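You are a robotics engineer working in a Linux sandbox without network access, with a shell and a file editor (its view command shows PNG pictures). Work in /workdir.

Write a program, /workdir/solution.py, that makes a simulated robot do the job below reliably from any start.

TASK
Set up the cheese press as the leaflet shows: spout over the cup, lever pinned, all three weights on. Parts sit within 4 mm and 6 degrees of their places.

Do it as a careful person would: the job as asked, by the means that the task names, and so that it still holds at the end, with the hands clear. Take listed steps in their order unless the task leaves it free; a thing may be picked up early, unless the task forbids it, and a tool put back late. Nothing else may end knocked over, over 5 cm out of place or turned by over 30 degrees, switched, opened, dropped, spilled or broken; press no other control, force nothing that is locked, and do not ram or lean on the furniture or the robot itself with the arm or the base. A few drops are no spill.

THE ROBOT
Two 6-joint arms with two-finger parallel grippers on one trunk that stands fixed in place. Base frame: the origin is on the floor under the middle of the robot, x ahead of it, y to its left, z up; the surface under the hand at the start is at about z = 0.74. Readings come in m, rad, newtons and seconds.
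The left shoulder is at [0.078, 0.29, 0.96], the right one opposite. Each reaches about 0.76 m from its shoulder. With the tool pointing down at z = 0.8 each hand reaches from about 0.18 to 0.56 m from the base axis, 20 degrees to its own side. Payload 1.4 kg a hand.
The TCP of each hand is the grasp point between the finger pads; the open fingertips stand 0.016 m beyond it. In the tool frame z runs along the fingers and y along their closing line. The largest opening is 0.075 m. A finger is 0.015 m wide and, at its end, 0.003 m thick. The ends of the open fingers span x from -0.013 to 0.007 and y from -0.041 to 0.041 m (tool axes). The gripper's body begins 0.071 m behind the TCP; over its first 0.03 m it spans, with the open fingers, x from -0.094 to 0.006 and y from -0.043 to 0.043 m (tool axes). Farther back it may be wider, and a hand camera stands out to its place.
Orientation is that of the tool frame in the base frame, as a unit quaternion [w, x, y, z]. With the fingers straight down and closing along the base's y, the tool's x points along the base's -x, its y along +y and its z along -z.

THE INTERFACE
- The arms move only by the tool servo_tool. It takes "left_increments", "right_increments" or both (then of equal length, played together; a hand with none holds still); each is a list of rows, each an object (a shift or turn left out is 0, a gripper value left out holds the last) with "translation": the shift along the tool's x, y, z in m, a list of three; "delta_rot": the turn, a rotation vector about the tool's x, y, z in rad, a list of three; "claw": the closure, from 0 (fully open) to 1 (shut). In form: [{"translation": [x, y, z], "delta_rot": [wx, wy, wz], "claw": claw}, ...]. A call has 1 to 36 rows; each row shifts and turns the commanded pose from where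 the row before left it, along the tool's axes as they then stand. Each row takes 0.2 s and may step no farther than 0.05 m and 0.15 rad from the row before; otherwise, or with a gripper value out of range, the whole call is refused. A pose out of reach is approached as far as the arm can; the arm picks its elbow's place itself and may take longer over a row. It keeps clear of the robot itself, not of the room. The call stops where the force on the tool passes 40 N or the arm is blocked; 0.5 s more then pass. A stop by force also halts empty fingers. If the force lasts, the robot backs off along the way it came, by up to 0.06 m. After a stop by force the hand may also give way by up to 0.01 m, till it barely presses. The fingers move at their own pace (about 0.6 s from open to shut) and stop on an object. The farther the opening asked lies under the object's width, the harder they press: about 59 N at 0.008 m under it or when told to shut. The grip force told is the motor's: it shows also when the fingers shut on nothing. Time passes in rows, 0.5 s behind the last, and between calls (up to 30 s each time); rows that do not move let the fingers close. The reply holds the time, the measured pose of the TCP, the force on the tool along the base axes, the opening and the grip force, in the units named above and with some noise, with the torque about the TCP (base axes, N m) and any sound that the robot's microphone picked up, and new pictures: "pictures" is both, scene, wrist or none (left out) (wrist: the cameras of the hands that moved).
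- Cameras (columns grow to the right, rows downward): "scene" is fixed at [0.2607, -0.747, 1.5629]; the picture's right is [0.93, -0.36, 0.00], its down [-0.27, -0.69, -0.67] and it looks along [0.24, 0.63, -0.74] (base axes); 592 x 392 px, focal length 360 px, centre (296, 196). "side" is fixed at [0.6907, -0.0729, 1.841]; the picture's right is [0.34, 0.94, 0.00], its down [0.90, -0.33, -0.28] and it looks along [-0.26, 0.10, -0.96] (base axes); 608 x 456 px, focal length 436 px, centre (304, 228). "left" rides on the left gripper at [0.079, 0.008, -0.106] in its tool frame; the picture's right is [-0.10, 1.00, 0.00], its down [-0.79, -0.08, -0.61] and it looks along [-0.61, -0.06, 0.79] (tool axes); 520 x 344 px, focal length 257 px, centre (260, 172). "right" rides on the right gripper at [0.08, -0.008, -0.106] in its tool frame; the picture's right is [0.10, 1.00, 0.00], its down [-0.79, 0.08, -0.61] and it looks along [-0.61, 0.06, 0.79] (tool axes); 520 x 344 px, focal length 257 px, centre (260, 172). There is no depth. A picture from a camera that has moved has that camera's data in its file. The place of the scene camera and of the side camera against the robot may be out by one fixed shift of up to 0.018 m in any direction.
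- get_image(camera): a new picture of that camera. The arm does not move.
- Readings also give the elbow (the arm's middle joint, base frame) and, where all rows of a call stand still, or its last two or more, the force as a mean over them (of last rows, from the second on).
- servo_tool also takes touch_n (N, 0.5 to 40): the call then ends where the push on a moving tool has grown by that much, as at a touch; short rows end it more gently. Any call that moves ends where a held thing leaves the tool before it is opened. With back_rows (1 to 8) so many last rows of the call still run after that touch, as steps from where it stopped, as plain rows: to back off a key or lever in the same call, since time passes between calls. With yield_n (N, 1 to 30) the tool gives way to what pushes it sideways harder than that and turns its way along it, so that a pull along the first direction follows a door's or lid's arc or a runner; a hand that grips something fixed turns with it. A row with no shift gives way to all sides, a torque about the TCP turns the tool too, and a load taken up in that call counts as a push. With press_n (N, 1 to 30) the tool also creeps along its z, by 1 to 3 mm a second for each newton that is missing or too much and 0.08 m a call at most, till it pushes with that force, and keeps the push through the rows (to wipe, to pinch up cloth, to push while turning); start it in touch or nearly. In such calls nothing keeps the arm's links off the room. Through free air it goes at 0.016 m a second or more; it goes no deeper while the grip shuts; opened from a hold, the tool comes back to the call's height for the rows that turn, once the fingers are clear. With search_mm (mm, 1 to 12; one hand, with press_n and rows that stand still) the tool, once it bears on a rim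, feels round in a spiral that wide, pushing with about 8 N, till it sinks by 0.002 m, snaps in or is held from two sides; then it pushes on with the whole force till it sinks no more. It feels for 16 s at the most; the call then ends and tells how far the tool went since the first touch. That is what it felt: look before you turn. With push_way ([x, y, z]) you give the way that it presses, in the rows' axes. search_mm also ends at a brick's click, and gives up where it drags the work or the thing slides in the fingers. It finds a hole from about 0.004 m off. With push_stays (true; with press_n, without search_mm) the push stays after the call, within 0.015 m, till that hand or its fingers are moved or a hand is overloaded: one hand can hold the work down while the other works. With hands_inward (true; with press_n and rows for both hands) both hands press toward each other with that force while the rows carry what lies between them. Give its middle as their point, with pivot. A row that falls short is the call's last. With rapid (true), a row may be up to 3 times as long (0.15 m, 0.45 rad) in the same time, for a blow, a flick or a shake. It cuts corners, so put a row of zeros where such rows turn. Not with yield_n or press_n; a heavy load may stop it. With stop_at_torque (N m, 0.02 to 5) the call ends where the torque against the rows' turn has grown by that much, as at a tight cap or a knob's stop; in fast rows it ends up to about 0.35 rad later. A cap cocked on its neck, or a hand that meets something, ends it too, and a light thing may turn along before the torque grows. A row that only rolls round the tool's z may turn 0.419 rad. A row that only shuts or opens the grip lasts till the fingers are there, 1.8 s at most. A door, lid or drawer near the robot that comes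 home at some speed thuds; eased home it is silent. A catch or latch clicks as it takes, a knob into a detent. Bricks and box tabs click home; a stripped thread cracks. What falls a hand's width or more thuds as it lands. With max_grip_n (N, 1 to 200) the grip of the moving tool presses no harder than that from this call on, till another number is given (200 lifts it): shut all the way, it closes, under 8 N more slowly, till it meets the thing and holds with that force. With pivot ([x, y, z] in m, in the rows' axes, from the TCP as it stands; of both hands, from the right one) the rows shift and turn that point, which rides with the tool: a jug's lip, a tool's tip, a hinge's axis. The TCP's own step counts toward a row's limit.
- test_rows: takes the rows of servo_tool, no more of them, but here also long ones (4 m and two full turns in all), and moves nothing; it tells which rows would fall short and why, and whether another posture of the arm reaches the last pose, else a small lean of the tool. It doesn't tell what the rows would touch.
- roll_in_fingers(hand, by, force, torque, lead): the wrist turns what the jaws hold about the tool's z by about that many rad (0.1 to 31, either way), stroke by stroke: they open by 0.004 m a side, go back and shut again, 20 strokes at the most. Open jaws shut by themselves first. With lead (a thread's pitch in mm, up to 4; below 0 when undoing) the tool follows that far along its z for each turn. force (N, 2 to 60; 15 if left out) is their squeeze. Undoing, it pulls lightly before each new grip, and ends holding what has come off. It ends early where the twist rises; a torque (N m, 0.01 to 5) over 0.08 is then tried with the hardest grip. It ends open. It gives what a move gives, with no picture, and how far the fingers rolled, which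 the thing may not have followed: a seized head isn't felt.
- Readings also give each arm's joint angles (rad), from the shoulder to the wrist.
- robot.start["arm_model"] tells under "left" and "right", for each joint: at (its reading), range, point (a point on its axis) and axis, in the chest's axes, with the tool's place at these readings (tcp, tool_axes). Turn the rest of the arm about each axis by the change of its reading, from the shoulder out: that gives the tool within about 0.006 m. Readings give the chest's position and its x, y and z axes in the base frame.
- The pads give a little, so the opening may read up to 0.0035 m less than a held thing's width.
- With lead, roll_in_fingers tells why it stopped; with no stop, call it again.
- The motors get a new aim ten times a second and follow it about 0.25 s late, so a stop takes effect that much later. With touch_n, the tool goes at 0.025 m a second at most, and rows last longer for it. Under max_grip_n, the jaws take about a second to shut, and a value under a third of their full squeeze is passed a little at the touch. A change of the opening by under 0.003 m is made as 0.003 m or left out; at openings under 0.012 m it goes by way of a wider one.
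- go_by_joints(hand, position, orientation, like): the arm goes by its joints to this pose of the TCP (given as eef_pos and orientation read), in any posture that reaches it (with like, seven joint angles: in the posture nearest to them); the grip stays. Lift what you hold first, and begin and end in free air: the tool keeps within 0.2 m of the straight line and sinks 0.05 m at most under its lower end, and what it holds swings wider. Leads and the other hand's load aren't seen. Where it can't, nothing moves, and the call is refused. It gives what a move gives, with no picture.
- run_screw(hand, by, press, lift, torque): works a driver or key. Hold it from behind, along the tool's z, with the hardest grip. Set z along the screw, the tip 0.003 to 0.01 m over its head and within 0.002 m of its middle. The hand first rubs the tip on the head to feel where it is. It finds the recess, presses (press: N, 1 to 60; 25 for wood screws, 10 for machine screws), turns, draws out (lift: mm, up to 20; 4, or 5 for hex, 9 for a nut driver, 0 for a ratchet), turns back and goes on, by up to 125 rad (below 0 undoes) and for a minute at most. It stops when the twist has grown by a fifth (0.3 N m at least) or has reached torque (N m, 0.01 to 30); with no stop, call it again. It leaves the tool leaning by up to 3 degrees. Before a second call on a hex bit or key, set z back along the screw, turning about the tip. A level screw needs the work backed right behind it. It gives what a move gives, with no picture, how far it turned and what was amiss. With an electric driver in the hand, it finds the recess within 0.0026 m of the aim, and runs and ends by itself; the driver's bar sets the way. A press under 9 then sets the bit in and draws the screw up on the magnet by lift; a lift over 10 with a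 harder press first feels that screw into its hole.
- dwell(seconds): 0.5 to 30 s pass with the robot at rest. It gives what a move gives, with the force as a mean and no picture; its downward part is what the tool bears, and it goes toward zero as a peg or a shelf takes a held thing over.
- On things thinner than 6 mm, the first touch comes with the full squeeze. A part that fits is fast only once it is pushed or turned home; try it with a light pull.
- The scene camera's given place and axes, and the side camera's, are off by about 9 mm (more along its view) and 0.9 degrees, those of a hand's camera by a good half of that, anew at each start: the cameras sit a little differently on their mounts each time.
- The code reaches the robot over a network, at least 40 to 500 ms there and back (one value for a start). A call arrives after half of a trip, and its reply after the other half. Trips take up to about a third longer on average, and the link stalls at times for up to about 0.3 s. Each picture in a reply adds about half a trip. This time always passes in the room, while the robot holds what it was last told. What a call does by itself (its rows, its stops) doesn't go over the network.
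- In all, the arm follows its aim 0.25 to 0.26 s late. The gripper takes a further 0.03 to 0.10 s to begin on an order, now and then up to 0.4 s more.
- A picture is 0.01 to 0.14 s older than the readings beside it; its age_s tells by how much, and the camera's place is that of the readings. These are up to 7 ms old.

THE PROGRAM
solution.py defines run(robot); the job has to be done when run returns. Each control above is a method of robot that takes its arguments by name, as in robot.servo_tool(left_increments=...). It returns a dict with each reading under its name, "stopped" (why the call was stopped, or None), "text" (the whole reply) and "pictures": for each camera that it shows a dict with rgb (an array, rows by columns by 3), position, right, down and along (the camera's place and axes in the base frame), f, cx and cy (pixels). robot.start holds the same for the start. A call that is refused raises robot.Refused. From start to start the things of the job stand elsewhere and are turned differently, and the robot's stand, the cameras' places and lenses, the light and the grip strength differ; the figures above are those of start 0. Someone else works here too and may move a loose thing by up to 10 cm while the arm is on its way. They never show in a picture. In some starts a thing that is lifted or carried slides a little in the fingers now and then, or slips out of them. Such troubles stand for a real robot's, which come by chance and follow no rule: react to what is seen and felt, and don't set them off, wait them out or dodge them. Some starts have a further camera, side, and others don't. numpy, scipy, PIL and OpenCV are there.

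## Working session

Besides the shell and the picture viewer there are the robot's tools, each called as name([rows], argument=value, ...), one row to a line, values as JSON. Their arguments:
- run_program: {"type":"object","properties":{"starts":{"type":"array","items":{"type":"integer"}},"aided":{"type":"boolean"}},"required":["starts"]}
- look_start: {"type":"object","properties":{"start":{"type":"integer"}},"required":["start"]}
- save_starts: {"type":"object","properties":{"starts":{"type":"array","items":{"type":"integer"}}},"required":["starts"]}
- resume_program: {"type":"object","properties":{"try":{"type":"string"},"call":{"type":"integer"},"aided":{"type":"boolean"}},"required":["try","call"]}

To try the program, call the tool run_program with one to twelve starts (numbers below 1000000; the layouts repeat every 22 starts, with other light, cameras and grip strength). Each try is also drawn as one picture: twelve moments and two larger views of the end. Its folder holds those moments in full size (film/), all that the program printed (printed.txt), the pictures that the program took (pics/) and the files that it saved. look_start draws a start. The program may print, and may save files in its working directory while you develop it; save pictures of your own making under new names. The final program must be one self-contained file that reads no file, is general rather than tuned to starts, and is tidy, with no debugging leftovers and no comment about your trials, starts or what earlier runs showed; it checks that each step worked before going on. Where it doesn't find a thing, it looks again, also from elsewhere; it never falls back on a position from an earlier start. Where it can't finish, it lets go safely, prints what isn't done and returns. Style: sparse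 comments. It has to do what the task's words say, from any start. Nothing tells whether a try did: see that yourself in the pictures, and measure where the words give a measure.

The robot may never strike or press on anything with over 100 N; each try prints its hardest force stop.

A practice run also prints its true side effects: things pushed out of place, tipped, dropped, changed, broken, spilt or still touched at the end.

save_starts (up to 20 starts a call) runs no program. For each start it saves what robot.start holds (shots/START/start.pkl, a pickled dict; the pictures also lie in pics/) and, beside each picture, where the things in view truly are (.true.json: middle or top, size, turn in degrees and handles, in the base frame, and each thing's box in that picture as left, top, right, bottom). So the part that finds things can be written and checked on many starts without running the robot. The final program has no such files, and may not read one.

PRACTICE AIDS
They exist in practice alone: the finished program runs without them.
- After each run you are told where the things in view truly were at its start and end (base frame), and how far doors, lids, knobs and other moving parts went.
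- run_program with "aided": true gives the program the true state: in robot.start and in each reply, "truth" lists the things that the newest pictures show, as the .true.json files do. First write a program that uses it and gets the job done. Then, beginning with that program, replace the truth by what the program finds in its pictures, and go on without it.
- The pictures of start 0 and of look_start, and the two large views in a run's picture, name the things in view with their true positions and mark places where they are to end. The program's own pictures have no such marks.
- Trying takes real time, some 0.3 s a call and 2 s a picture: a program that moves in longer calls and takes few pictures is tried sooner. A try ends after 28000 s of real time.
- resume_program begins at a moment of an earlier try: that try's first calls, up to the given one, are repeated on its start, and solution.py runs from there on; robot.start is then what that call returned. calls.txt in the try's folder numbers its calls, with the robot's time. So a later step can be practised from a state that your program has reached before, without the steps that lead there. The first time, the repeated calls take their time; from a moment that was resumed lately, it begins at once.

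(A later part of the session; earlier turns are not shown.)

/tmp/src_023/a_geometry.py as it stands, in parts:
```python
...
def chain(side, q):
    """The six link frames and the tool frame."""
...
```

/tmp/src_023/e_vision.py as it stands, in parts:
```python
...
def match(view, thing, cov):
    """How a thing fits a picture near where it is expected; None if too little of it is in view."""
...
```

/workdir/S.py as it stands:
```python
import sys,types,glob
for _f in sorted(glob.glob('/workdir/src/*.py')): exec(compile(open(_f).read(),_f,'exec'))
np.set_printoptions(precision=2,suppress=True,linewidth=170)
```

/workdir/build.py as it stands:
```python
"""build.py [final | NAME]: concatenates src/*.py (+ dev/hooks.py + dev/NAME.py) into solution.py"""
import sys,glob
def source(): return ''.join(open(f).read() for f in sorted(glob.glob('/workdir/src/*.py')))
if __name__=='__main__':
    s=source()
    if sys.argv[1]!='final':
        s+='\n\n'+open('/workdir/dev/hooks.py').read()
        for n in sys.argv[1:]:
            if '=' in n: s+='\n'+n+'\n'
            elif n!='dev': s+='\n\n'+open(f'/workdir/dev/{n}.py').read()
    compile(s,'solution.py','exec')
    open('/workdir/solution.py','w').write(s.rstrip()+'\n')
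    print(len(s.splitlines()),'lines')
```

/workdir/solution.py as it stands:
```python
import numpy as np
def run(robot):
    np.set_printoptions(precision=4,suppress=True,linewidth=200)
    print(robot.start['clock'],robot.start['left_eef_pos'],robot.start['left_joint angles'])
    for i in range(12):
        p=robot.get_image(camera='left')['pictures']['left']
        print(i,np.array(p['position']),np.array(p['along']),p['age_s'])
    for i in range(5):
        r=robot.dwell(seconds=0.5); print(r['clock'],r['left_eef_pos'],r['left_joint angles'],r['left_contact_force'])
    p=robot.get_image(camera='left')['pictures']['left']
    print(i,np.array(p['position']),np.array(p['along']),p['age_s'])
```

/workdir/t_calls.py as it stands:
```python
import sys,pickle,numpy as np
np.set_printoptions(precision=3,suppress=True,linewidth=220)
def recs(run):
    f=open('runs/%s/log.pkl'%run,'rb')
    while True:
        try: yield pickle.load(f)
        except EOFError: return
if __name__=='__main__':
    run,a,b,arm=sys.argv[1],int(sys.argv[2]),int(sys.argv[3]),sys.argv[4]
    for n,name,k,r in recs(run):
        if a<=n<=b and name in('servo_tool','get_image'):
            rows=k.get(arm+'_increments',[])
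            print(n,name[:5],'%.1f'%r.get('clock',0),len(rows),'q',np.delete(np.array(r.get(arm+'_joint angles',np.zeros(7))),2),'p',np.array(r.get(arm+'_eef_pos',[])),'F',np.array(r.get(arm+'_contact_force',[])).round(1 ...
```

```bash
cd /workdir && ls runs/025_start222/pics | head -40; python - <<'E'
import cv2,glob,numpy as np
p=sorted(glob.glob('runs/025_start222/pics/*left.png')); p=[x for x in p if '/000_' not in x]
ims=[cv2.imread(p[i])[::-1,::-1] for i in (0,3,6,9,11,-1)]
cv2.imwrite('v/a.png',np.vstack([np.hstack(ims[:3]),np.hstack(ims[3:])]))
E
```

```text
133_left.json
133_left.png
134_left.json
134_left.png
135_left.json
135_left.png
136_left.json
136_left.png
137_left.json
137_left.png
138_left.json
138_left.png
139_left.json
139_left.png
140_left.json
140_left.png
141_left.json
141_left.png
142_left.json
142_left.png
143_left.json
143_left.png
144_left.json
144_left.png
151_left.json
151_left.png
```

View /workdir/v/a.png

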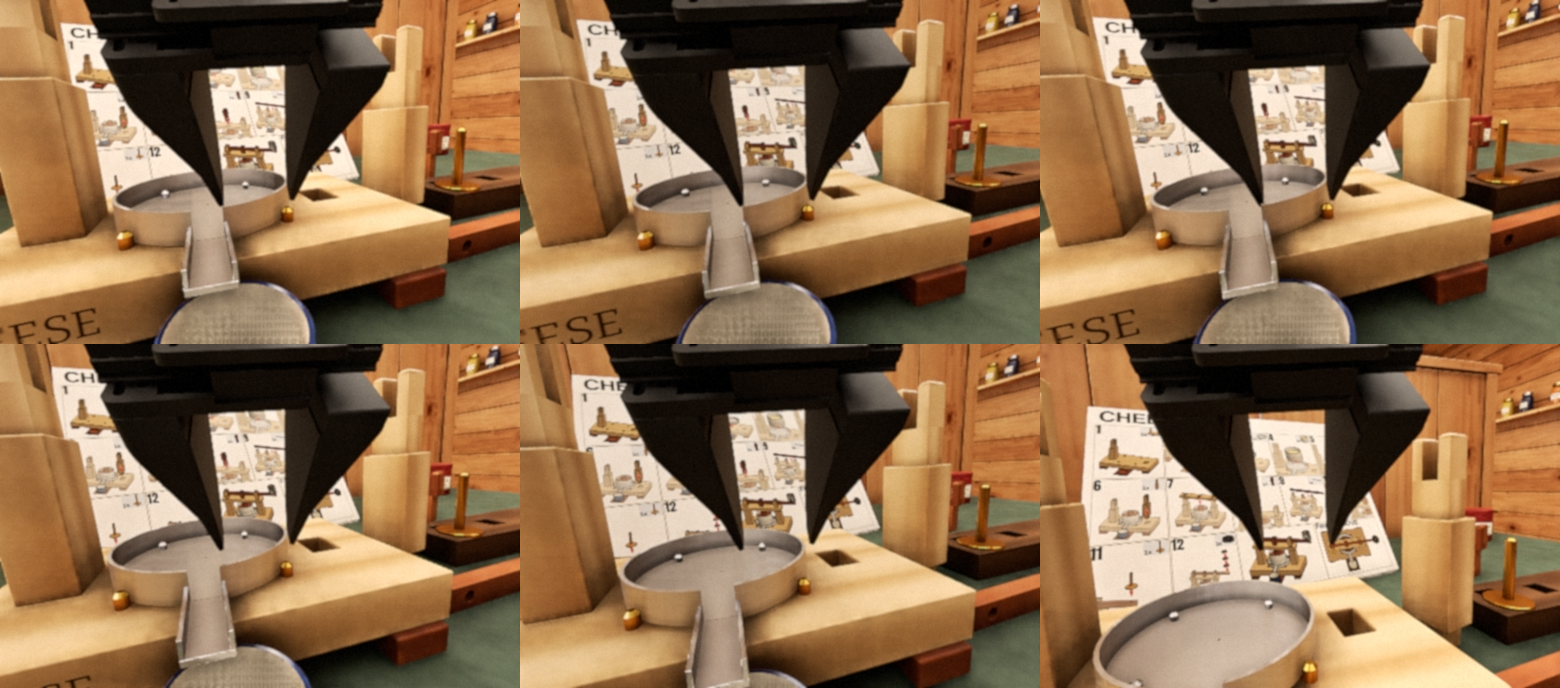

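```bash
cd /workdir && python build.py dev LIMIT=2200 >/dev/null; cat > t_x1.py <<'E'
from S import *
from t_calls import recs
import glob,os,re
rows=[]
for d in sorted(glob.glob('runs/02[0234]_start*')):
    run=os.path.basename(d); Q={}; N={}
    for n,name,k,r in recs(run):
        if name=='servo_tool':
            Q[n]={a:np.delete(r[a+'_joint angles'],2) for a in('left','right')}; N[n]=max(len(v) for kk,v in k.items() if kk.endswith('ments'))
    for l in open(d+'/log.txt'):
        m=re.match(r'\s*(\d+)\s+\S+\s+glide (\w) off \[([^\]]*)\]',l)
        if m:
            n=int(m[1]); a={'l':'left','r':'right'}[m[2]]; off=np.array(m[3].split(),float)
            p=max(k for k in Q if k<n)
            rows.append((run,n,a,min(Q[n][a][2],Q[p][a][2]),norm(off[:3]),norm(off[3:]),np.abs(Q[n][a]-Q[p][a]).max()/max(N[n]-1,1)))
A=np.array([r[3:] for r in rows])
e=[0,.5,.55,.6,.65,.7,.75,.8,.9,1,1.2,1.5,2,4]
for lo,hi in zip(e,e[1:]):
    m=(A[:,0]>=lo)&(A[:,0]<hi); print(lo,hi,m.sum(),len({r[0] for r,k in zip(rows,m) if k}),np.percentile(A[m,1],[50,90,99,100]).round(1),np.percentile(A[m,2],[50,90,100]).round(0))
print('by joint rate')
e=[0,.01,.02,.03,.04,.05,.06,.08,.1,.15,1]
for lo,hi in zip(e,e[1:]):
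    m=(A[:,3]>=lo)&(A[:,3]<hi); print(lo,hi,m.sum(),np.percentile(A[m,1],[50,90,99,100]).round(1))
for r in sorted(rows,key=lambda r:-r[4])[:40]: print(r[:3],np.round(r[3:],2))
E
export OMP_NUM_THREADS=1 OPENBLAS_NUM_THREADS=1; python t_x1.py
```

```text
0 0.5 19 7 [ 5.7 18.2 32.6 34.7] [ 11.  68. 165.]
0.5 0.55 14 9 [ 2.6  3.1 14.9 16.7] [ 6. 11. 77.]
0.55 0.6 25 11 [ 3.6  9.1 17.4 18.7] [ 8. 17. 40.]
0.6 0.65 54 21 [ 2.6  5.2 14.8 23.2] [ 7. 13. 83.]
0.65 0.7 111 20 [ 2.   5.8 12.8 21.3] [ 5. 14. 92.]
0.7 0.75 121 29 [ 1.9  5.2  9.4 13.2] [ 5. 12. 43.]
0.75 0.8 142 32 [ 2.2  5.   8.4 10.1] [ 6. 13. 42.]
0.8 0.9 461 39 [ 1.9  4.8 11.  14.6] [ 5. 12. 35.]
0.9 1 609 39 [ 1.7  4.1  8.9 13.4] [ 5. 11. 33.]
1 1.2 1396 39 [ 1.5  3.7  8.1 18.6] [ 5. 10. 52.]
1.2 1.5 1888 39 [ 1.4  3.3  8.  13.5] [ 5. 10. 34.]
1.5 2 2418 40 [ 1.4  3.5  7.4 34.1] [ 5. 11. 92.]
2 4 1453 40 [ 1.4  3.1  7.3 12. ] [ 5. 10. 36.]
by joint rate
0 0.01 2740 [ 1.1  2.6  6.6 34.1]
0.01 0.02 2119 [ 1.5  3.6  8.9 27.6]
0.02 0.03 1187 [ 1.7  4.1  9.8 32.5]
0.03 0.04 1071 [ 1.7  3.9  8.5 23.2]
0.04 0.05 793 [ 1.8  4.2  7.4 33.8]
0.05 0.06 400 [ 1.8  4.4 10.1 23.1]
0.06 0.08 217 [ 2.1  4.3 14.4 16.7]
0.08 0.1 89 [2.3 4.2 6.3 6.9]
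0.1 0.15 76 [ 2.7  5.1 22.7 34.7]
0.15 1 19 [ 2.5  7.5 13.8 14.8]
('024_start222', 109, 'left') [  0.45  34.68 104.69   0.1 ]
('020_start180', 187, 'right') [ 1.56 34.14 83.58  0.01]
('020_start180', 186, 'right') [ 1.54 33.75 91.72  0.04]
('020_start180', 188, 'right') [ 1.56 32.52 83.25  0.03]
('020_start180', 189, 'right') [ 1.58 31.56 85.3   0.03]
('020_start180', 173, 'right') [ 1.85 27.74 70.53  0.02]
('020_start180', 166, 'right') [ 1.86 27.65 68.81  0.01]
('020_start180', 181, 'right') [ 1.88 27.49 66.41  0.01]
('020_start180', 167, 'right') [ 1.87 27.34 65.44  0.01]
('020_start180', 180, 'right') [ 1.86 27.24 70.68  0.05]
('020_start180', 174, 'right') [ 1.88 27.13 68.02  0.  ]
('024_start224', 239, 'left') [ 0.61 23.17 83.16  0.04]
('024_start222', 90, 'left') [ 0.49 23.12 58.95  0.05]
('024_start224', 233, 'left') [ 0.7  21.35 91.57  0.03]
('020_start181', 419, 'left') [ 1.6  20.9  82.97  0.05]
('024_start222', 49, 'left') [ 0.55 18.74 39.84  0.14]
('023_start209', 286, 'right') [ 1.11 18.63 12.05  0.01]
('020_start185', 414, 'right') [  0.48  16.93 164.55   0.06]
('023_start209', 356, 'right') [ 0.55 16.68 77.14  0.07]
('022_start187', 285, 'right') [ 1.11 16.05  4.71  0.01]
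('024_start224', 265, 'left') [ 1.   15.85 51.75  0.06]
('024_start222', 89, 'left') [ 0.49 14.84 40.63  0.18]
('023_start211', 248, 'left') [ 0.87 14.6  30.16  0.06]
('020_start185', 105, 'left') [ 0.83 13.78 35.3   0.02]
('020_start184', 162, 'left') [ 1.26 13.51 33.45  0.02]
('023_start214', 115, 'left') [ 0.95 13.43 32.84  0.02]
('022_start192', 140, 'left') [ 0.72 13.19 42.59  0.08]
('024_start226', 121, 'left') [ 1.27 13.08 30.73  0.02]
('024_start222', 50, 'left') [ 0.55 12.96 30.46  0.03]
('024_start224', 232, 'left') [ 0.67 12.93 40.89  0.03]
('024_start219', 159, 'left') [ 0.92 12.82 30.62  0.05]
('022_start188', 147, 'left') [ 1.2  12.68 32.39  0.01]
('020_start182', 158, 'left') [ 1.23 12.22 30.69  0.02]
('024_start228', 109, 'left') [ 1.28 12.19 32.17  0.02]
('022_start190', 116, 'left') [ 1.23 12.12 31.39  0.02]
('022_start190', 270, 'right') [ 2.5  11.97 36.15  0.02]
('023_start215', 150, 'right') [ 1.4  11.67 27.67  0.02]
('022_start192', 105, 'left') [ 0.89 11.65 30.44  0.02]
('020_start185', 200, 'right') [ 0.87 11.62 18.36  0.05]
('024_start226', 136, 'left') [ 1.38 11.36 27.12  0.03]
```

```bash
cd /workdir && cat > t_x1.py <<'E'
from S import *
from t_calls import recs
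import glob,os,re
def spare(side,T):
    W=T@inv(FLANGE); w=W[:3,3]-[0.06,-0.3*side,0.96]; az=np.arctan2(w[1],w[0]); M=rot(2,-az)[:3,:3]@W[:3,:3]
    pitch=np.arctan2(M[0,2],M[2,2]); r=np.hypot(w[0],w[1])-0.02+DROP*np.sin(pitch); z=w[2]+DROP*np.cos(pitch)
    return (UPPER+FORE-np.hypot(r,z))*1e3
rows=[]
for d in sorted(glob.glob('runs/02[0234]_start*')):
    run=os.path.basename(d); Q={}; E={}
    for n,name,k,r in recs(run):
        if name=='servo_tool': last=r; Q[n]={a:chain(s,np.delete(r[a+'_joint angles'],2))[6] for a,s in(('left',-1),('right',1))}
        if name=='look':
            i=int(k=='right'); p=max(Q); E[n,k]=spare(2*i-1,r['tools'][i])-spare(2*i-1,Q[p][k])
    for l in open(d+'/log.txt'):
        m=re.match(r'\s*(\d+)\s+\S+\s+glide (\w) off \[([^\]]*)\]',l)
        if m:
            n=int(m[1]); a={'l':'left','r':'right'}[m[2]]; off=np.array(m[3].split(),float); s=1 if a=='right' else -1
            p=max(k for k in Q if k<n); rd=min(spare(s,Q[n][a]),spare(s,Q[p][a]))
            e=E[min((k for k in E if k[1]==a),key=lambda k:abs(k[0]-n))]
            rows.append((run,n,a,rd,rd+e,norm(off[:3]),norm(off[3:])))
A=np.array([r[3:] for r in rows])
e=[-30,-10,-5,0,5,10,15,20,30,50,500]
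for c in (0,1):
  print(['reading','true'][c])
  for lo,hi in zip(e,e[1:]):
    m=(A[:,c]>=lo)&(A[:,c]<hi)
    if m.any(): print(lo,hi,m.sum(),len({r[0] for r,k in zip(rows,m) if k}),np.percentile(A[m,2],[50,90,99,100]).round(1),np.percentile(A[m,3],[50,90,100]).round(0))
for r in sorted([r for r in rows if min(r[3:5])<25],key=lambda r:-r[6])[:30]: print(r[:3],np.round(r[3:],1))
E
export OMP_NUM_THREADS=1 OPENBLAS_NUM_THREADS=1; python t_x1.py
```

```text
reading
0 5 25 10 [ 2.7 16.1 31.9 34.7] [ 10.  52. 165.]
5 10 69 23 [ 2.8  6.6 20.2 23.2] [ 7. 14. 83.]
10 15 191 26 [ 2.1  5.4 13.  21.3] [ 5. 13. 92.]
15 20 193 33 [ 2.2  5.2  8.6 10.1] [ 6. 13. 42.]
20 30 621 40 [ 1.9  4.6 10.6 14.6] [ 5. 11. 35.]
30 50 1363 39 [ 1.6  3.9  8.1 18.6] [ 5. 10. 52.]
50 500 6249 40 [ 1.4  3.4  7.6 34.1] [ 5. 10. 92.]
true
-30 -10 2 1 [17.2 22.  23.1 23.2] [67. 80. 83.]
-10 -5 7 3 [ 8.2 18.5 21.1 21.3] [26. 83. 92.]
-5 0 19 6 [ 3.7  8.5 15.7 16.9] [  9.  26. 165.]
0 5 84 14 [2.2 4.7 7.  7.5] [ 5. 11. 18.]
5 10 111 26 [ 2.1  5.4  9.7 15.8] [ 6. 14. 52.]
10 15 194 32 [ 2.1  4.8  8.1 11.6] [ 6. 12. 22.]
15 20 228 36 [ 1.9  5.  10.9 13.2] [ 5. 11. 43.]
20 30 577 39 [ 1.9  4.3 12.9 34.7] [  5.  11. 105.]
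30 50 1255 40 [ 1.6  4.   8.6 18.6] [ 5. 10. 35.]
50 500 6234 40 [ 1.4  3.4  7.5 34.1] [ 5. 10. 92.]
('020_start185', 414, 'right') [  3.8  -0.7  16.9 164.5]
('024_start222', 109, 'left') [  2.8  24.8  34.7 104.7]
('024_start224', 233, 'left') [13.3 -7.2 21.3 91.6]
('024_start224', 239, 'left') [  8.6 -12.1  23.2  83.2]
('023_start209', 356, 'right') [ 6.1 -5.4 16.7 77.1]
('024_start222', 90, 'left') [ 4.1 30.  23.1 58.9]
('024_start224', 265, 'left') [36.8  9.5 15.8 51.7]
('024_start224', 240, 'left') [ 12.5 -10.4  11.2  50.9]
('022_start192', 140, 'left') [14.6 18.2 13.2 42.6]
('020_start180', 259, 'left') [19.  -4.2 10.1 42.4]
('024_start224', 232, 'left') [12.1 -8.5 12.9 40.9]
('024_start222', 89, 'left') [ 4.1 30.  14.8 40.6]
('023_start216', 432, 'right') [15.4  9.4  9.7 39.9]
('024_start222', 49, 'left') [ 6.2 27.4 18.7 39.8]
('020_start185', 105, 'left') [22.4 38.7 13.8 35.3]
('024_start222', 50, 'left') [ 6.2 27.4 13.  30.5]
('023_start211', 248, 'left') [25.6 23.3 14.6 30.2]
('023_start214', 133, 'left') [12.5 15.1  6.4 28.3]
('023_start211', 228, 'left') [21.2 19.2 11.1 28. ]
('022_start186', 101, 'left') [24.  22.1  8.  26.1]
('023_start218', 119, 'left') [26.4 16.  10.9 26. ]
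('024_start224', 118, 'left') [13.7 -8.7  8.2 25.9]
('020_start180', 258, 'left') [12.8 -8.9  7.2 23.8]
('022_start187', 380, 'right') [38.5 23.3 10.9 23.2]
('023_start211', 271, 'right') [12.5 23.3 10.4 23. ]
('020_start180', 262, 'left') [23.  -0.2  4.2 22.2]
('022_start190', 235, 'left') [19.2 11.7  3.3 21.9]
('023_start213', 550, 'right') [ 3.3  7.5  9.1 21.3]
('022_start194', 227, 'right') [17.6 12.3  8.5 21. ]
('020_start178', 124, 'left') [21.5 42.   8.3 20.8]
```

```bash
cd /workdir; ls; wc -l src/*.py; diff -r src /tmp/src_023 && echo same
```

```text
S.py
build.py
dev
dv.py
ed.py
ev
ev.sh
ev_pic.py
ev_rec.py
ev_run.py
ev_show.py
ev_slip.py
ex
lf.sh
lg.sh
lv.py
mont.py
pics
pl.py
rl.py
rp.py
runs
shots
solution.py
src
start0
t_all.py
t_calls.py
t_cam.py
t_crop.py
t_dbg.py
t_drift.py
t_drop.py
t_err.py
t_err2.py
t_find.py
t_fing.py
t_fric.py
t_lab.py
t_low.py
t_mock.py
t_moves.py
t_pin.py
t_plan.py
t_rough.py
t_smoke.py
t_stiff.py
t_stiff2.py
t_survey.py
t_sv2.py
t_track.py
t_x.py
t_x1.py
t_x2.py
t_x3.py
t_x4.py
tl.py
v
   173 src/a_geometry.py
   250 src/b_shapes.py
   252 src/c_world.py
    41 src/d_body.py
   363 src/e_vision.py
   259 src/f_search.py
   175 src/g_room.py
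   293 src/h_plan.py
   291 src/i_pilot.py
   650 src/j_job.py
  2747 total
same
```

```bash
cd /workdir; cat src/i_pilot.py
```

```text
# ------------------------------------------------------- moving and looking

MOST_LEAD = np.r_[[0.016] * 3, [0.06] * 3]


def apart(A, B):
    """Shift and turn from A to B, along the room's axes."""
    return np.r_[B[:3, 3] - A[:3, 3], twist_of(B @ inv(A))[3:]]


def led(T, lead):
    return pose(T[..., :3, 3] + lead[..., :3], nudge(lead)[..., :3, :3] @ T[..., :3, :3])


def within_limits(arm, poses):
    return chain(arm.side, np.clip(joints_for(arm.side, np.array(poses)), LOW + 0.02, HIGH - 0.02))[6]


def viewpoints(arm, points, near, far, n=5000):
    """Postures in which the camera has one of the points in the free part of its picture."""
    random = arm.world.random
    H = heading(*random.uniform((-120, 0, -110), (120, 105, 110), (n, 3)).T)
    spots = unit(np.c_[random.uniform((-0.5, -0.45), (0.5, -0.12), (n, 2)), np.ones(n)]) * random.uniform(near, far, (n, 1))
    spots = (H[:, :3, :3] @ apply(arm.camera.local, spots)[..., None])[..., 0]
    Q = arm.solve(pose(random.choice(points, n) - spots) @ H)
    return Q[(slack(Q) > 0.2) & (np.abs(Q[:, 4] - HALF) < 1.0)]


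class Pilot:
    def __init__(self, robot):
        self.robot, self.world = robot, World(robot.start)
        self.views = []

    def servo(self, paths, opening=None, **options):
        """Plays the commanded poses of one arm or both, and comes to rest."""
        paths, rows = {arm: np.concatenate([[arm.command], within_limits(arm, poses)]) for arm, poses in paths.items()}, {}
        for arm, poses in paths.items():
            rows[arm] = [{'translation': t[:3].tolist(), 'delta_rot': t[3:].tolist()}
                         for t in twist_of(inv(poses[:-1]) @ poses[1:])] + [{}]
            if opening is not None:
                rows[arm][0]['claw'] = float(np.clip(1 - opening / WIDEST, 0, 1))
        for part in np.array_split(np.arange(len(poses)), 1 + (len(poses) - 1) // 36):
            increments = {arm.name + '_increments': [rows[arm][i] for i in part] for arm in rows}
            try:
                reply = self.robot.servo_tool(**increments, **options)
            except self.robot.Refused as refusal:
                raise Trouble(refusal)
            fault = reply['stopped'] or any('reach' in key for key in reply) and 'out of reach'
            for arm in self.world.arms:
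                arm.width = reply[arm.name + '_width']
            for arm, poses in paths.items():
                arm.read(reply, joints_for(arm.side, poses[part]))
                arm.command = poses[min(part[-1] + 1, len(poses) - 1)]
                if fault:
                    arm.command, arm.lead, arm.drag = arm.reading, np.zeros(6), np.zeros(6)
            if fault:
                raise Trouble(fault)

    def grip(self, arm, opening, **options):
        self.servo({arm: [arm.command]}, opening, **options)

    def travel(self, arm, goal, opening=None, make_way=True):
        """Goes by a free way to a posture."""
        width, other = arm.width if opening is None else opening, self.world.other(arm)
        if slack(goal) <= 0:
            raise Trouble('out of reach')
        stops = route(arm, goal, width)
        if stops is None and make_way and not other.held and not other.parked:
            self.travel(other, other.home, WIDEST, False)
            stops = route(arm, goal, width)
        if stops is None:
            raise Trouble('no free way')
        Q = np.concatenate([np.linspace(a, b, 30, endpoint=False) for a, b in zip([arm.q] + stops, stops)] + [[goal]])
        T = chain(arm.side, Q)[6]
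        tips = apply(T @ arm.held.local, arm.held.shape.skin[:4]) if arm.held else T[:, None, :3, 3]
        effort = np.maximum.reduce([norm(np.diff(T[:, :3, 3], axis=0), axis=1) / 0.032,
                                    norm(np.diff(tips, axis=0), axis=2).max(1) / 0.04,
                                    turn_of(inv(T[:-1]) @ T[1:]) / 0.11, np.abs(np.diff(Q, axis=0)).max(1) / 0.12])
        done = np.r_[0, np.cumsum(effort)]
        effort = effort * (1 + np.exp(-done[:-1]) + 1.5 * np.exp(done[1:] - done[-1])) * (1.25 if arm.held else 1)
        done = np.r_[0, np.cumsum(effort + 1e-9)]
        times = np.linspace(0, done[-1], 2 + int(done[-1]))[1:]
        Q = np.stack([np.interp(times, done, column) for column in Q.T], 1)
        fading = np.outer(np.exp(-times / 4), apart(arm.aim(arm.q), arm.command))
        try:
            self.servo({arm: led(arm.aim(Q), fading)}, opening)
        except Trouble:
            arm.barred.append(Q[min(norm(Q - arm.q, axis=1).argmin() + 2, len(Q) - 1)])
            raise
        arm.barred = []
        arm.lead = np.clip(0.7 * apart(arm.aim(arm.q), arm.command), -MOST_LEAD / 2, MOST_LEAD / 2)

    def park(self, arm):
        other = self.world.other(arm)
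        if not arm.held and not arm.parked:
            try:
                self.travel(arm, arm.home, WIDEST)
            except Trouble:
                if other.held:
                    self.travel(other, other.home)
                self.travel(arm, arm.home, WIDEST)

    def shove(self, moves, step=0.004):
        """Moves tools straight through true poses, at each of which they push with a force at a point of theirs."""
        paths = {arm: [arm.command] for arm in moves[0]}
        for move in moves:
            aims = {arm: led(arm.aim(arm.solve(T), *push), arm.lead) for arm, (T, *push) in move.items()}
            change = norm(np.reshape([apart(paths[arm][-1], aims[arm]) for arm in aims], (-1, 2, 3)), axis=2)
            for arm, aim in aims.items():
                paths[arm] += list(between(paths[arm][-1], aim, 1 + int((change / (step, 0.06)).max())))
        self.servo({arm: poses[1:] for arm, poses in paths.items()})

    def glide(self, arm, T, learn=0.7, step=0.014):
        """Moves the tool straight toward a true pose, and learns by how much the command has to lead."""
        self.shove([{arm: (T,)}], step)
        arm.lead = np.clip(arm.lead + learn * (apart(arm.aim(arm.q), arm.command) - arm.lead), -MOST_LEAD, MOST_LEAD)

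    def bring(self, arm, T, within, marks=np.zeros((1, 3)), most=4, weights=np.eye(3)):
        """Glides until the marks, given in the tool's frame, are near enough to where the pose T has them."""
        lead = arm.lead
        for _ in range(most):
            miss = norm((apply(arm.tool, marks) - apply(T, marks)) @ weights, axis=1).max()
            if miss < within and turn_of(inv(T) @ arm.tool) < 1.2 * DEG:
                return
            self.glide(arm, T)
        if norm(arm.tool[:3, 3] - T[:3, 3]) > 0.012:
            arm.lead = lead
            self.glide(arm, arm.tool, 0)
            raise Trouble('the hand is held up')

    def snap(self, arm):
        view = View(self.world, arm, self.robot.get_image(camera=arm.name)['pictures'][arm.name])
        self.views = self.views[-11:] + [view]
        return view

    def follow(self, view, thing, closely):
        """Tracks a thing in a picture, allowing for some slip if it isn't just where it was."""
        if thing.holder:
            thing.loosen(spread((0.3, 0.05, 0.3), (0.1, 0.4, 0.1)), thing.holder.tool)
            slip = finger_slip(thing)
        else:
            turn, lift = min(12, 0.6 / thing.shape.radius), 0.1 if thing is self.world.base else 1
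            slip = about_middle(thing.shape, thing.pose, spread((7, 7, 1.5 * lift), (lift, lift, turn)))
            slip *= 0.06 if thing.fitted else 1
        return track(view, thing, slip, 0.78 if closely else 0.35)

    def look(self, arm, *wanted):
        """Takes a picture and brings the known things up to date; gives those that were seen."""
        view, seen = self.snap(arm), []
        eye = view.pose[:3, 3]
        things = sorted(self.world.known(), key=lambda t: norm(t.middle - eye) / t.shape.radius ** 0.5)
        for thing in things:
            if thing in wanted or len(seen) < 6 and norm(thing.middle - eye) < 0.55:
                state = self.follow(view, thing, thing in wanted)
                if thing.kind == 'pan' and thing.fitted and thing.share:
                    follow_spout(view, thing)
                seen += [thing] * bool(state)
                if state and thing.kind == 'lever':
                    thing.votes = min(thing.votes + holes_agree(view, thing), 40)
                gone = state is False and (thing in wanted or len(view.shows(thing.middle[None], [])))
                if gone and not thing.holder and not thing.fitted:
                    self.mislay(thing)
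        view.pose = arm.camera.pose
        return seen

    def mislay(self, thing):
        thing.known = False

    def view_from(self, arm, Q, rate, keep_off=None, most=70):
        """Goes to the free posture among Q that has the best rating; tells whether there was one."""
        Q = Q[:600]
        Q = Q[Room(arm).clearance(Q, WIDEST) > 0.024]
        if keep_off is not None and len(Q):
            Q = Q[gaps_between(body_beads(arm.frames(Q), WIDEST), GIRTH, *keep_off) > 0.026]
        Q = Q[:most]
        rates = np.array([rate(Eye(self.world, arm, T, WIDEST), q) for T, q in zip(arm.frames(Q)[6], Q)])
        rates = rates * np.exp(-0.08 * norm((Q - arm.q) * PACE, axis=1))
        for i in np.argsort(-rates)[:3]:
            if rates[i] > 0:
                with suppress(Trouble):
                    self.travel(arm, Q[i], WIDEST, False)
                    return True
        return False

    def face(self, arm, things, keep_off=None):
        """Goes to where the camera has a good view of some things; tells whether it could."""
        def rate(eye, _):
            return sum(min(eye.sight(t.shape, t.pose, eye.screens(t), 40).weight.sum(), 300) ** 0.5 for t in things)

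        return self.view_from(arm, viewpoints(arm, [t.middle for t in things], 0.2, 0.34), rate, keep_off, 30)

    def overhead(self, arm, points, near, far):
        """Viewpoints at which the hand stays above anything that may stand on the table."""
        Q = viewpoints(arm, points, near, far, 9000)
        T = arm.frames(Q)[6]
        return Q[(lowest(arm, Q) > CRUISE + 0.01) & (T[:, 0, 3] < 0.62) & (T[:, 2, 2] < -0.6)]

    def calibrate(self, arm):
        """Learns the arm's errors from the base of the press, seen in unlike postures."""
        base, used = self.world.base, []

        def rate(eye, q):
            novelty = min([1.3] + [norm((q - p) * (0.7, 1, 1, 1, 1.3, 1)) for p in used])
            return min(eye.sight(base.shape, base.pose, eye.screens(base), 60).weight.sum(), 700) * novelty

        for x, y, yaw, pitch in ((0.4, 0.08, 25, 16), (0.42, 0.02, 30, 28), (0.34, 0.14, 15, 20), (0.44, 0.2, 45, 28)) * 2:
            if not base.known:
                lookout = pose((x, -arm.side * y, 1.03)) @ heading(arm.side * yaw, pitch)
                self.travel(arm, joints_for(arm.side, lookout), WIDEST)
            elif not self.view_from(arm, self.overhead(arm, [base.middle - 0.05 * UP], 0.28, 0.42), rate):
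                continue
            view = self.snap(arm)
            if not (base.known and track(view, base, least=0.6)):
                base.known = False
                if not (find([view], base, roughly=True) and track(view, base)):
                    continue
                used = used[:2]
            used.append(arm.q)
            if len(used) == 5:
                break
        if len(used) < 3:
            raise Trouble('the base of the press was not found')

    def scan(self, arm, cells, wanted):
        """Takes the picture that shows most of the places which are still wanted."""
        def shown(eye):
            index = eye.shows(cells, eye.screens())
            return index, np.minimum(0.38 / norm(cells[index] - eye.pose[:3, 3], axis=1), 1.1) ** 3

        def rate(eye, _):
            index, sharpness = shown(eye)
            return np.minimum(wanted[index], 1) @ sharpness

        points = cells[(wanted > 0.5 * wanted.max()) & (arm.side * cells[:, 1] < 0.15)]
        if not len(points) or not self.view_from(arm, self.overhead(arm, points, 0.28, 0.45), rate):
            return False
        self.look(arm)
        index, sharpness = shown(self.views[-1])
        wanted[index] *= np.exp(-0.9 * sharpness)
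        return True

    def survey(self):
        world = self.world
        cells = grid(np.arange(0.19, 0.82, 0.04), np.arange(-0.56, 0.57, 0.04), [TABLE + 0.012])
        wanted, views = np.ones(len(cells)), []
        for arm in world.arms:
            find_mount(View(world, arm, self.robot.start['pictures'][arm.name]))
        self.park(world.left)
        for arm in world.arms[::-1]:
            self.calibrate(arm)
            views.append(self.views[-1])
            for _ in range(5):
                if not world.base.known:
                    self.calibrate(arm)
                if self.scan(arm, cells, wanted):
                    views.append(self.views[-1])
            self.park(arm)
        world.top = Top(views)
        things = list(world.things.values())
        for thing in things * 2:
            if not thing.known:
                find(views, thing)
        for thing in things:
            if not thing.known:
                with suppress(Trouble):
                    self.seek(thing, earlier=views)

    def seek(self, thing, near=None, earlier=()):
        """Looks for a thing, first near where it was and then everywhere, until it is found."""
        world, views = self.world, list(earlier)
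        cells = grid(np.arange(0.17, 0.86, 0.035), np.arange(-0.6, 0.61, 0.035), [TABLE + 0.012])
        cells = cells[world.top.beyond(cells) < 0]
        wanted = 0.1 + (0 * cells[:, 0] if near is None else np.exp(-(norm(cells[:, :2] - near[:2], axis=1) / 0.13) ** 2))
        if near is None and earlier:
            wanted += Clues(views, thing).hints(cells)
        for count in range(10):
            free = [arm for arm in world.arms if not arm.held]
            arm = max(free, key=lambda arm: wanted ** 2 @ np.exp(-3 * arm.side * cells[:, 1]))
            self.park(world.other(arm))
            if self.scan(arm, cells, wanted):
                views = views[-5:] + self.views[-1:]
                for other in world.things.values():
                    if other is world.base and not other.known:
                        other.known = regain(views[-1], other)
                    if not other.known:
                        find(views if views[1:] else self.views[-2:], other, near if count < 3 and other is thing else None)
            if thing.known:
                return
        raise Trouble('it is not to be found')
```

```bash
cd /workdir; sed -n 1,330p src/j_job.py
```

```text
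# ------------------------------------------------------------------ the job

class Step:
    """Where a part belongs on its support, how deep it goes in and with how much play; in mm and degrees."""

    def __init__(self, name, support, at, depth, play, marks=((0, 0, 0),), way=-Z, lean=0, watched=False, squeeze=200):
        self.name, self.support, self.at, self.way = name, support, shift(*at), way
        self.depth, self.play, self.marks = depth * MM, play * MM, np.array(marks) * MM
        self.lean, self.watched, self.squeeze = lean * DEG, watched, squeeze


STEPS = [
    Step('cup', 'base', (0, -113, 5.5), 4.2, 2.0, squeeze=14),
    Step('pan', 'base', (0, 0, 48), 7, 1.3),
    Step('mold', 'pan', (0, 0, 4.5), 4.5, 1.3),
    Step('follower', 'mold', (0, 0, 37.3), 21.5, 2),
    Step('post', 'base', (90, 0, 26), 22, 1.5, [(0, -17, 0), (0, 17, 0)], lean=6.5, watched=True),
    Step('bar', 'base', (0, 0, 140), 68, 1.5, [(-90, 0, 0), (90, 0, 0)], watched=True),
    Step('plunger', 'bar', (0, 0, -16.5), 34.5, 1.5, [(-10, 0, 0), (10, 0, 0)], lean=6.5),
    Step('lever', 'base', (56, 0, 177), 31, 1.5, [(-146, 0, 0), (34, 0, 0)], watched=True),
    Step('pin', 'base', (-90, -8, 187), 42, 1.2, [(0, 33, 0), (0, 13, 0)], Y, watched=True),
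    Step('spindle', 'lever', (145, 0, 1), 19, 1.2, lean=9, watched=True),
    *[Step(f'weight {n + 1}', 'spindle', (0, 0, 22 + 15 * n), 58 - 15 * n, 1.8) for n in range(3)]]
HOVER = 0.022
LEVER = Step('lever', 'base', (56, 0, 177), 0, 0, [(-146, 0, 10)])


class Fit:
    """A held part on its way into its place."""

    stride, nudging = 11 * MM, 2.5

    def __init__(self, job, thing, step, berth):
        self.job, self.thing, self.step, self.berth = job, thing, step, berth
        self.arm, self.other = thing.holder, job.world.other(thing.holder)
        self.support, self.watched = job.world.things[step.support], False
        self.turn = thing.turns[turn_of(inv(berth.grip @ thing.local) @ thing.turns).argmin()]
        self.axes = job.seat(step)[:3, :3]
        self.way = self.axes @ step.way

    def target(self, gap, offset=EYE):
        return self.job.seat(self.step, gap) @ offset @ self.turn @ inv(self.thing.local)

    @property
    def marks(self):
        return apply(self.thing.local @ inv(self.turn), self.step.marks)

    @property
    def miss(self):
        return (apply(inv(self.job.seat(self.step)) @ self.arm.tool, self.marks) - self.step.marks).mean(0)

    @property
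    def gap(self):
        return -self.miss @ self.step.way

    @property
    def seated(self):
        """Whether the part is all the way down, and in its place rather than beside it."""
        return self.gap < 3 * MM and norm(np.cross(self.miss, self.step.way)) < 6 * MM

    def line_up(self, gap, within, most, offset=EYE):
        weights = np.eye(3) - 0.75 * bool(gap) * np.outer(self.way, self.way)
        self.job.bring(self.arm, self.target(gap, offset), within, self.marks, most, weights)

    def move(self, gap, offset=EYE, push=0.0, sideways=np.zeros(3)):
        return {self.arm: (self.target(gap, offset), push * self.way + self.axes @ sideways, self.marks.mean(0))}

    def observe(self):
        """Looks at the part and its support; tells whether the part was seen."""
        lever = self.job.world.things['lever']
        self.support.unsettle((0.15, 0.15, 0.05), (0.02, 0.02, 0.05))
        if self.thing.kind in ('spindle', 'weight'):
            lever.loosen(spread(0.1, (0.3, 0.3, 0.05)), lever.pose @ shift(-100, 0, 10))
        wanted = [self.support] + [self.other.held] * bool(self.other.held)
        seen = self.job.watch_load(self.arm, *wanted, free=self.gap > self.step.depth)
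        seen = self.watched and self.thing in self.job.look(self.other, self.thing, *wanted) or seen
        if not self.job.world.base.known:
            raise Trouble('the base has moved')
        return seen

    def tip_in(self):
        """Leans the part so that a corner dips into the hole, and slides it against the far walls."""
        depth, arm = self.step.depth, self.arm
        sides = unit(grid((-1, 1), (-1, 1), (0,)))
        leans = nudge(np.c_[0 * sides, np.cross(Z, sides) * self.step.lean])
        Q = arm.solve(self.target(depth, leans))
        k = np.argmin(np.minimum(strain(Q) + crowding(Room(arm).clearance(Q)), 50) + arm.world.random.random(4))
        start = pose(-sides[k] * (1.8 * MM + 0.1 * np.abs(self.step.marks).max())) @ leans[k]
        self.line_up(depth + 6 * MM, MM, 4, start)
        self.job.shove([self.move(depth - 4 * MM, start), self.move(depth - 2 * MM, start, 2)])
        self.job.shove([self.move(depth - 2 * MM, leans[k], 2, 4 * sides[k]),
                        self.move(depth - 5 * MM, between(EYE, leans[k], 2)[0], 3)])
        return self.gap < depth - 3 * MM

    def sway(self, gap, push, side):
        """A move that swings the part's tip to one side, about the mouth of the hole."""
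        step = self.step
        mouth = pose(step.marks.mean(0) - step.way * max(step.depth - gap, 0))
        swing = nudge(np.r_[0, 0, 0, np.cross(step.way, side) * 1.5 * DEG])
        return self.move(gap, mouth @ swing @ inv(mouth), push, self.nudging * side)

    def press(self, push, wiggle=False):
        gap, across = self.gap - np.sign(push) * 2 * MM, np.cross(self.step.way, X)
        angles = self.arm.world.random.uniform(0, 7) + 1.05 * np.arange(8 * wiggle)
        moves = [self.sway(gap, push, math.cos(a) * across + math.sin(a) * X) for a in angles]
        self.job.shove(moves + [self.sway(gap, push, 0 * X)], 0.006)
        self.job.shove([self.sway(self.gap - np.sign(push) * MM, 0, 0 * X)], 0.006)

    def slide(self, goal, patience=4):
        """Moves the part in or out, pressing and wiggling where it sticks; tells whether it got to that gap."""
        sign, stalls = np.sign(self.gap - goal), 0
        for _ in range(24):
            before, lead = self.gap, self.arm.lead
            left = sign * (before - goal)
            if left < 2.5 * MM or stalls > patience:
                break
            if stalls:
                self.press(sign * max(stalls, 2), stalls > 1)
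                stalls = 0 if sign * (before - self.gap) > 1.5 * MM else stalls + 1
            else:
                stride = min(self.stride, max(6 * MM, left - 3 * MM), left + 2 * MM)
                self.job.glide(self.arm, self.target(before - sign * stride), 0.5, 4 * MM)
                if sign * (before - self.gap) < 0.4 * stride:
                    self.arm.lead, stalls = lead, 1
        return left < 2.5 * MM

    def sink(self):
        home = self.slide(0)
        if home:
            self.press(1.5)
        return home

    def prepare(self, again):
        if self.step.watched or again:
            mouth = self.job.seat(self.step, self.step.depth) @ self.turn
            self.watched |= self.job.spot(self.other, self.thing, self.step, mouth)

    def enter(self):
        step = self.step
        self.line_up(step.depth + 9 * MM, 2 * MM, 2)
        if not self.observe():
            self.job.unsure = True
            raise Trouble('it is not seen in the hand')
        if self.thing.reversed:
            raise Trouble('it is the wrong way round')
        lead = self.arm.lead
        if not step.lean:
            self.line_up(step.depth + 4 * MM, 0.5 * step.play, 5)
        if not step.lean or self.tip_in():
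            self.sink()
        for last in (False, True):
            self.arm.lead = lead
            self.job.glide(self.arm, self.arm.tool, 0)
            self.observe()
            if last or not 3 * MM < self.gap < step.depth - 3 * MM or not self.sink():
                return self.seated

    def withdraw(self):
        """Draws the part out again, or leaves it where it is stuck."""
        with suppress(Trouble):
            if self.slide(self.step.depth + 6 * MM):
                return self.job.glide(self.arm, self.target(self.step.depth + HOVER), 0.3, 0.008)
        self.job.set_free(self.arm, self.berth, self.job.world.base)
        raise Trouble('it is stuck')

    def run(self):
        job = self.job
        job.travel(self.arm, self.arm.solve(self.target(self.step.depth + HOVER)))
        seen = self.observe()
        if not seen:
            job.check_load(self.arm)
        for attempt in range(4):
            try:
                self.prepare(attempt or not seen)
                if self.enter():
                    break
            except Trouble:
                if self.arm.emptied or self.gap > self.step.depth + 3 * MM:
                    raise
                if self.seated:
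                    break
                self.withdraw()
                raise
            self.withdraw()
        else:
            raise Trouble('it does not go in')
        job.set_free(self.arm, self.berth, self.support)
        seen = [self.thing in job.look(arm, self.thing, self.support) for arm in (self.arm, self.other)[:1 + self.watched]]
        if not (any(seen) and job.in_place(self.thing, self.step)):
            self.thing.unsettle(1.5, 2)
            self.thing.known = bool(job.look_over([self.thing], self.support, 2))


class PinFit(Fit):
    """Once the pin is in the front prong, the other hand holds the lever level until the pin has passed through it."""

    stride, nudging = 8 * MM, 1.5

    def observe(self):
        self.job.cradle()
        return super().observe()

    def take_lever(self):
        job, lever = self.job, self.job.world.things['lever']
        room = Room(self.other, [lever], self.arm.solve(self.target(0)))
        fits = berths(self.other, lever, lever.pose, grips_for(lever), 0.01 * UP, room=room)
        cost = fits.cost + 6 * np.abs(fits.grip[:, 0, 3] + 0.1) + job.dislike(lever.pose @ fits.grip)
        if np.isinf(cost.min()):
            raise Trouble('the lever cannot be held')
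        job.take(self.other, lever, some(fits, cost.argmin()), 200)
        self.lever = Fit(job, lever, LEVER, self.other.berth)

    def lever_offset(self, right, up):
        """Moves the lever's hole by some millimetres; the lever rocks on the plunger."""
        return shift(right - 56) @ rot(1, up / 90) @ shift(56)

    def sway(self, gap, push, side):
        move = super().sway(gap, push, side)
        if self.other.held:
            move.update(self.lever.move(0, self.tap @ self.lever_offset(2 * side[0], 2 * side[2]), 0, -1.2 * side))
        return move

    def thread(self):
        """Tries the lever at its reckoned place and round it, until the pin passes."""
        self.observe()
        self.take_lever()
        for n, tap in enumerate(((0, 0), (0, 0), (0, -2), (0, 2), (2, 0), (-2, 0))):
            self.tap = self.lever_offset(*tap)
            for _ in range(1 if n else 2):
                self.observe()
                self.lever.line_up(0, 0.6 * MM, 4, self.tap)
            if self.slide(19 * MM, 3) or self.gap < 24 * MM:
                break
            self.slide(34 * MM, 3)
        self.job.set_free(self.other, self.other.berth, self.job.world.base)
        self.lever.thing.fitted = True
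        self.prepare(True)
        self.observe()
        return self.gap < 28 * MM

    def sink(self):
        return (self.gap < 28 * MM or self.slide(33.5 * MM) and self.thread()) and super().sink()


class Job(Pilot):
    unsure, shunned, reason = False, (), 'it would not stay'

    def seat(self, step, gap=0.0):
        T = self.world.things[step.support].pose @ pose(-gap * step.way) @ step.at
        if step.support in ('pan', 'mold'):
            T = pose(np.r_[self.world.base.pose[:2, 3] - T[:2, 3], 0] / 2) @ T
        return T

    def misfit(self, thing, step):
        """How far a part is from its place, by what angle it leans and by what angle it is turned."""
        off = inv(self.seat(step)) @ thing.pose
        axis = 1 if thing.kind == 'pin' else 2
        centre = np.zeros(3) if thing.kind == 'pan' else thing.shape.middle
        return (norm(apply(off, centre) - centre), math.acos(min(off[axis, axis], 1)),
                turn_of(off @ thing.turns).min() if len(thing.turns) < 3 else 0.0)

    def in_place(self, thing, step, within=3.5 * MM):
        far, lean, turn = self.misfit(thing, step)
        return (thing.known and far < within + 4 * MM * (thing.kind == 'lever') and turn < 5 * DEG
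                and lean < (3 if step.depth < 8 * MM else 5.5) * DEG)

    def cradle(self):
        """Takes in that the forks keep the lever in line."""
        self.world.assume(self.world.things['lever'], self.world.base, self.seat(LEVER), spread((50, 0.6, 50), (2, 20, 0.3)))

    def settle(self, thing, step):
        """Takes in that a part is in its place."""
        thing.fitted, seat = True, self.seat(step)
        thing.attach(self.world.things[step.support])
        if thing.kind == 'lever':
            self.cradle()
        elif thing.kind not in ('pin', 'spindle'):
            level = seat @ thing.turns[turn_of(inv(thing.pose) @ seat @ thing.turns).argmin()]
            self.world.assume(thing, thing.parent, level, spread((step.play / MM,) * 2 + (1,), (0.5, 0.5, 90)))

    def dislike(self, tools):
        """A cost for the poses near those at which a grip has just failed."""
        return sum(1.5 * ((turn_of(inv(T) @ tools) < 0.3) & (norm(T[:3, 3] - tools[:, :3, 3], axis=1) < 0.03))
                   for T in self.shunned)

    def take(self, arm, thing, berth, squeeze):
        """Goes round a thing, watching it on the way, and grips it; a hand that holds it lets go."""
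        def target(gap):
            return thing.pose @ pose(gap * berth.way) @ berth.grip

        planned, seen, giver = target(0), False, thing.holder
        self.shunned += planned,
        self.travel(arm, arm.solve(target(STANDOFF)), berth.opening)
        for gap, within in ((0.02, 3 * MM), (0, 1.3 * MM)):
            seen |= thing in self.look(arm, thing)
            off = twist_of(inv(planned) @ target(0))
            if not thing.known or norm(off[:3]) > 7 * MM or norm(off[3:]) > 9 * DEG:
                if gap == 0:
                    self.glide(arm, pose(planned[:3, :3] @ inv(berth.grip)[:3, :3] @ berth.way * STANDOFF) @ planned)
                self.shunned = ()
                raise Trouble('it has moved')
            if not seen:
                thing.known = bool(thing.holder) or thing.fitted
                raise Trouble('it is not to be seen')
            self.bring(arm, target(gap), within)
        self.grip(arm, 0, max_grip_n=squeeze)
        T = thing.pose
        if not -5.5 * MM < arm.width - berth.width < 4 * MM:
            self.let_go(arm, berth, T)
            thing.unsettle(5, 5)
            raise Trouble('the grip is amiss')
        if giver:
            self.grip(giver, giver.berth.opening, max_grip_n=200)
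            giver.held = None
        else:
            thing.origin = T
        self.hold(arm, thing, berth)
        self.shunned = ()
        if giver:
            self.let_go(giver, giver.berth, T)

    def hold(self, arm, thing, berth):
        """Takes in that the thing is now centred between this hand's fingers."""
        thing.attach(arm)
        thing.local = thing.local @ berth.grip @ inv(berth.held)
        thing.loosen(spread((1, 2.5, 1), (2.5, 2, 2.5)), arm.tool)
        A = adjoint(berth.held)
        slack_y = 1.5 if berth.width < 6 * MM else 0.4
```

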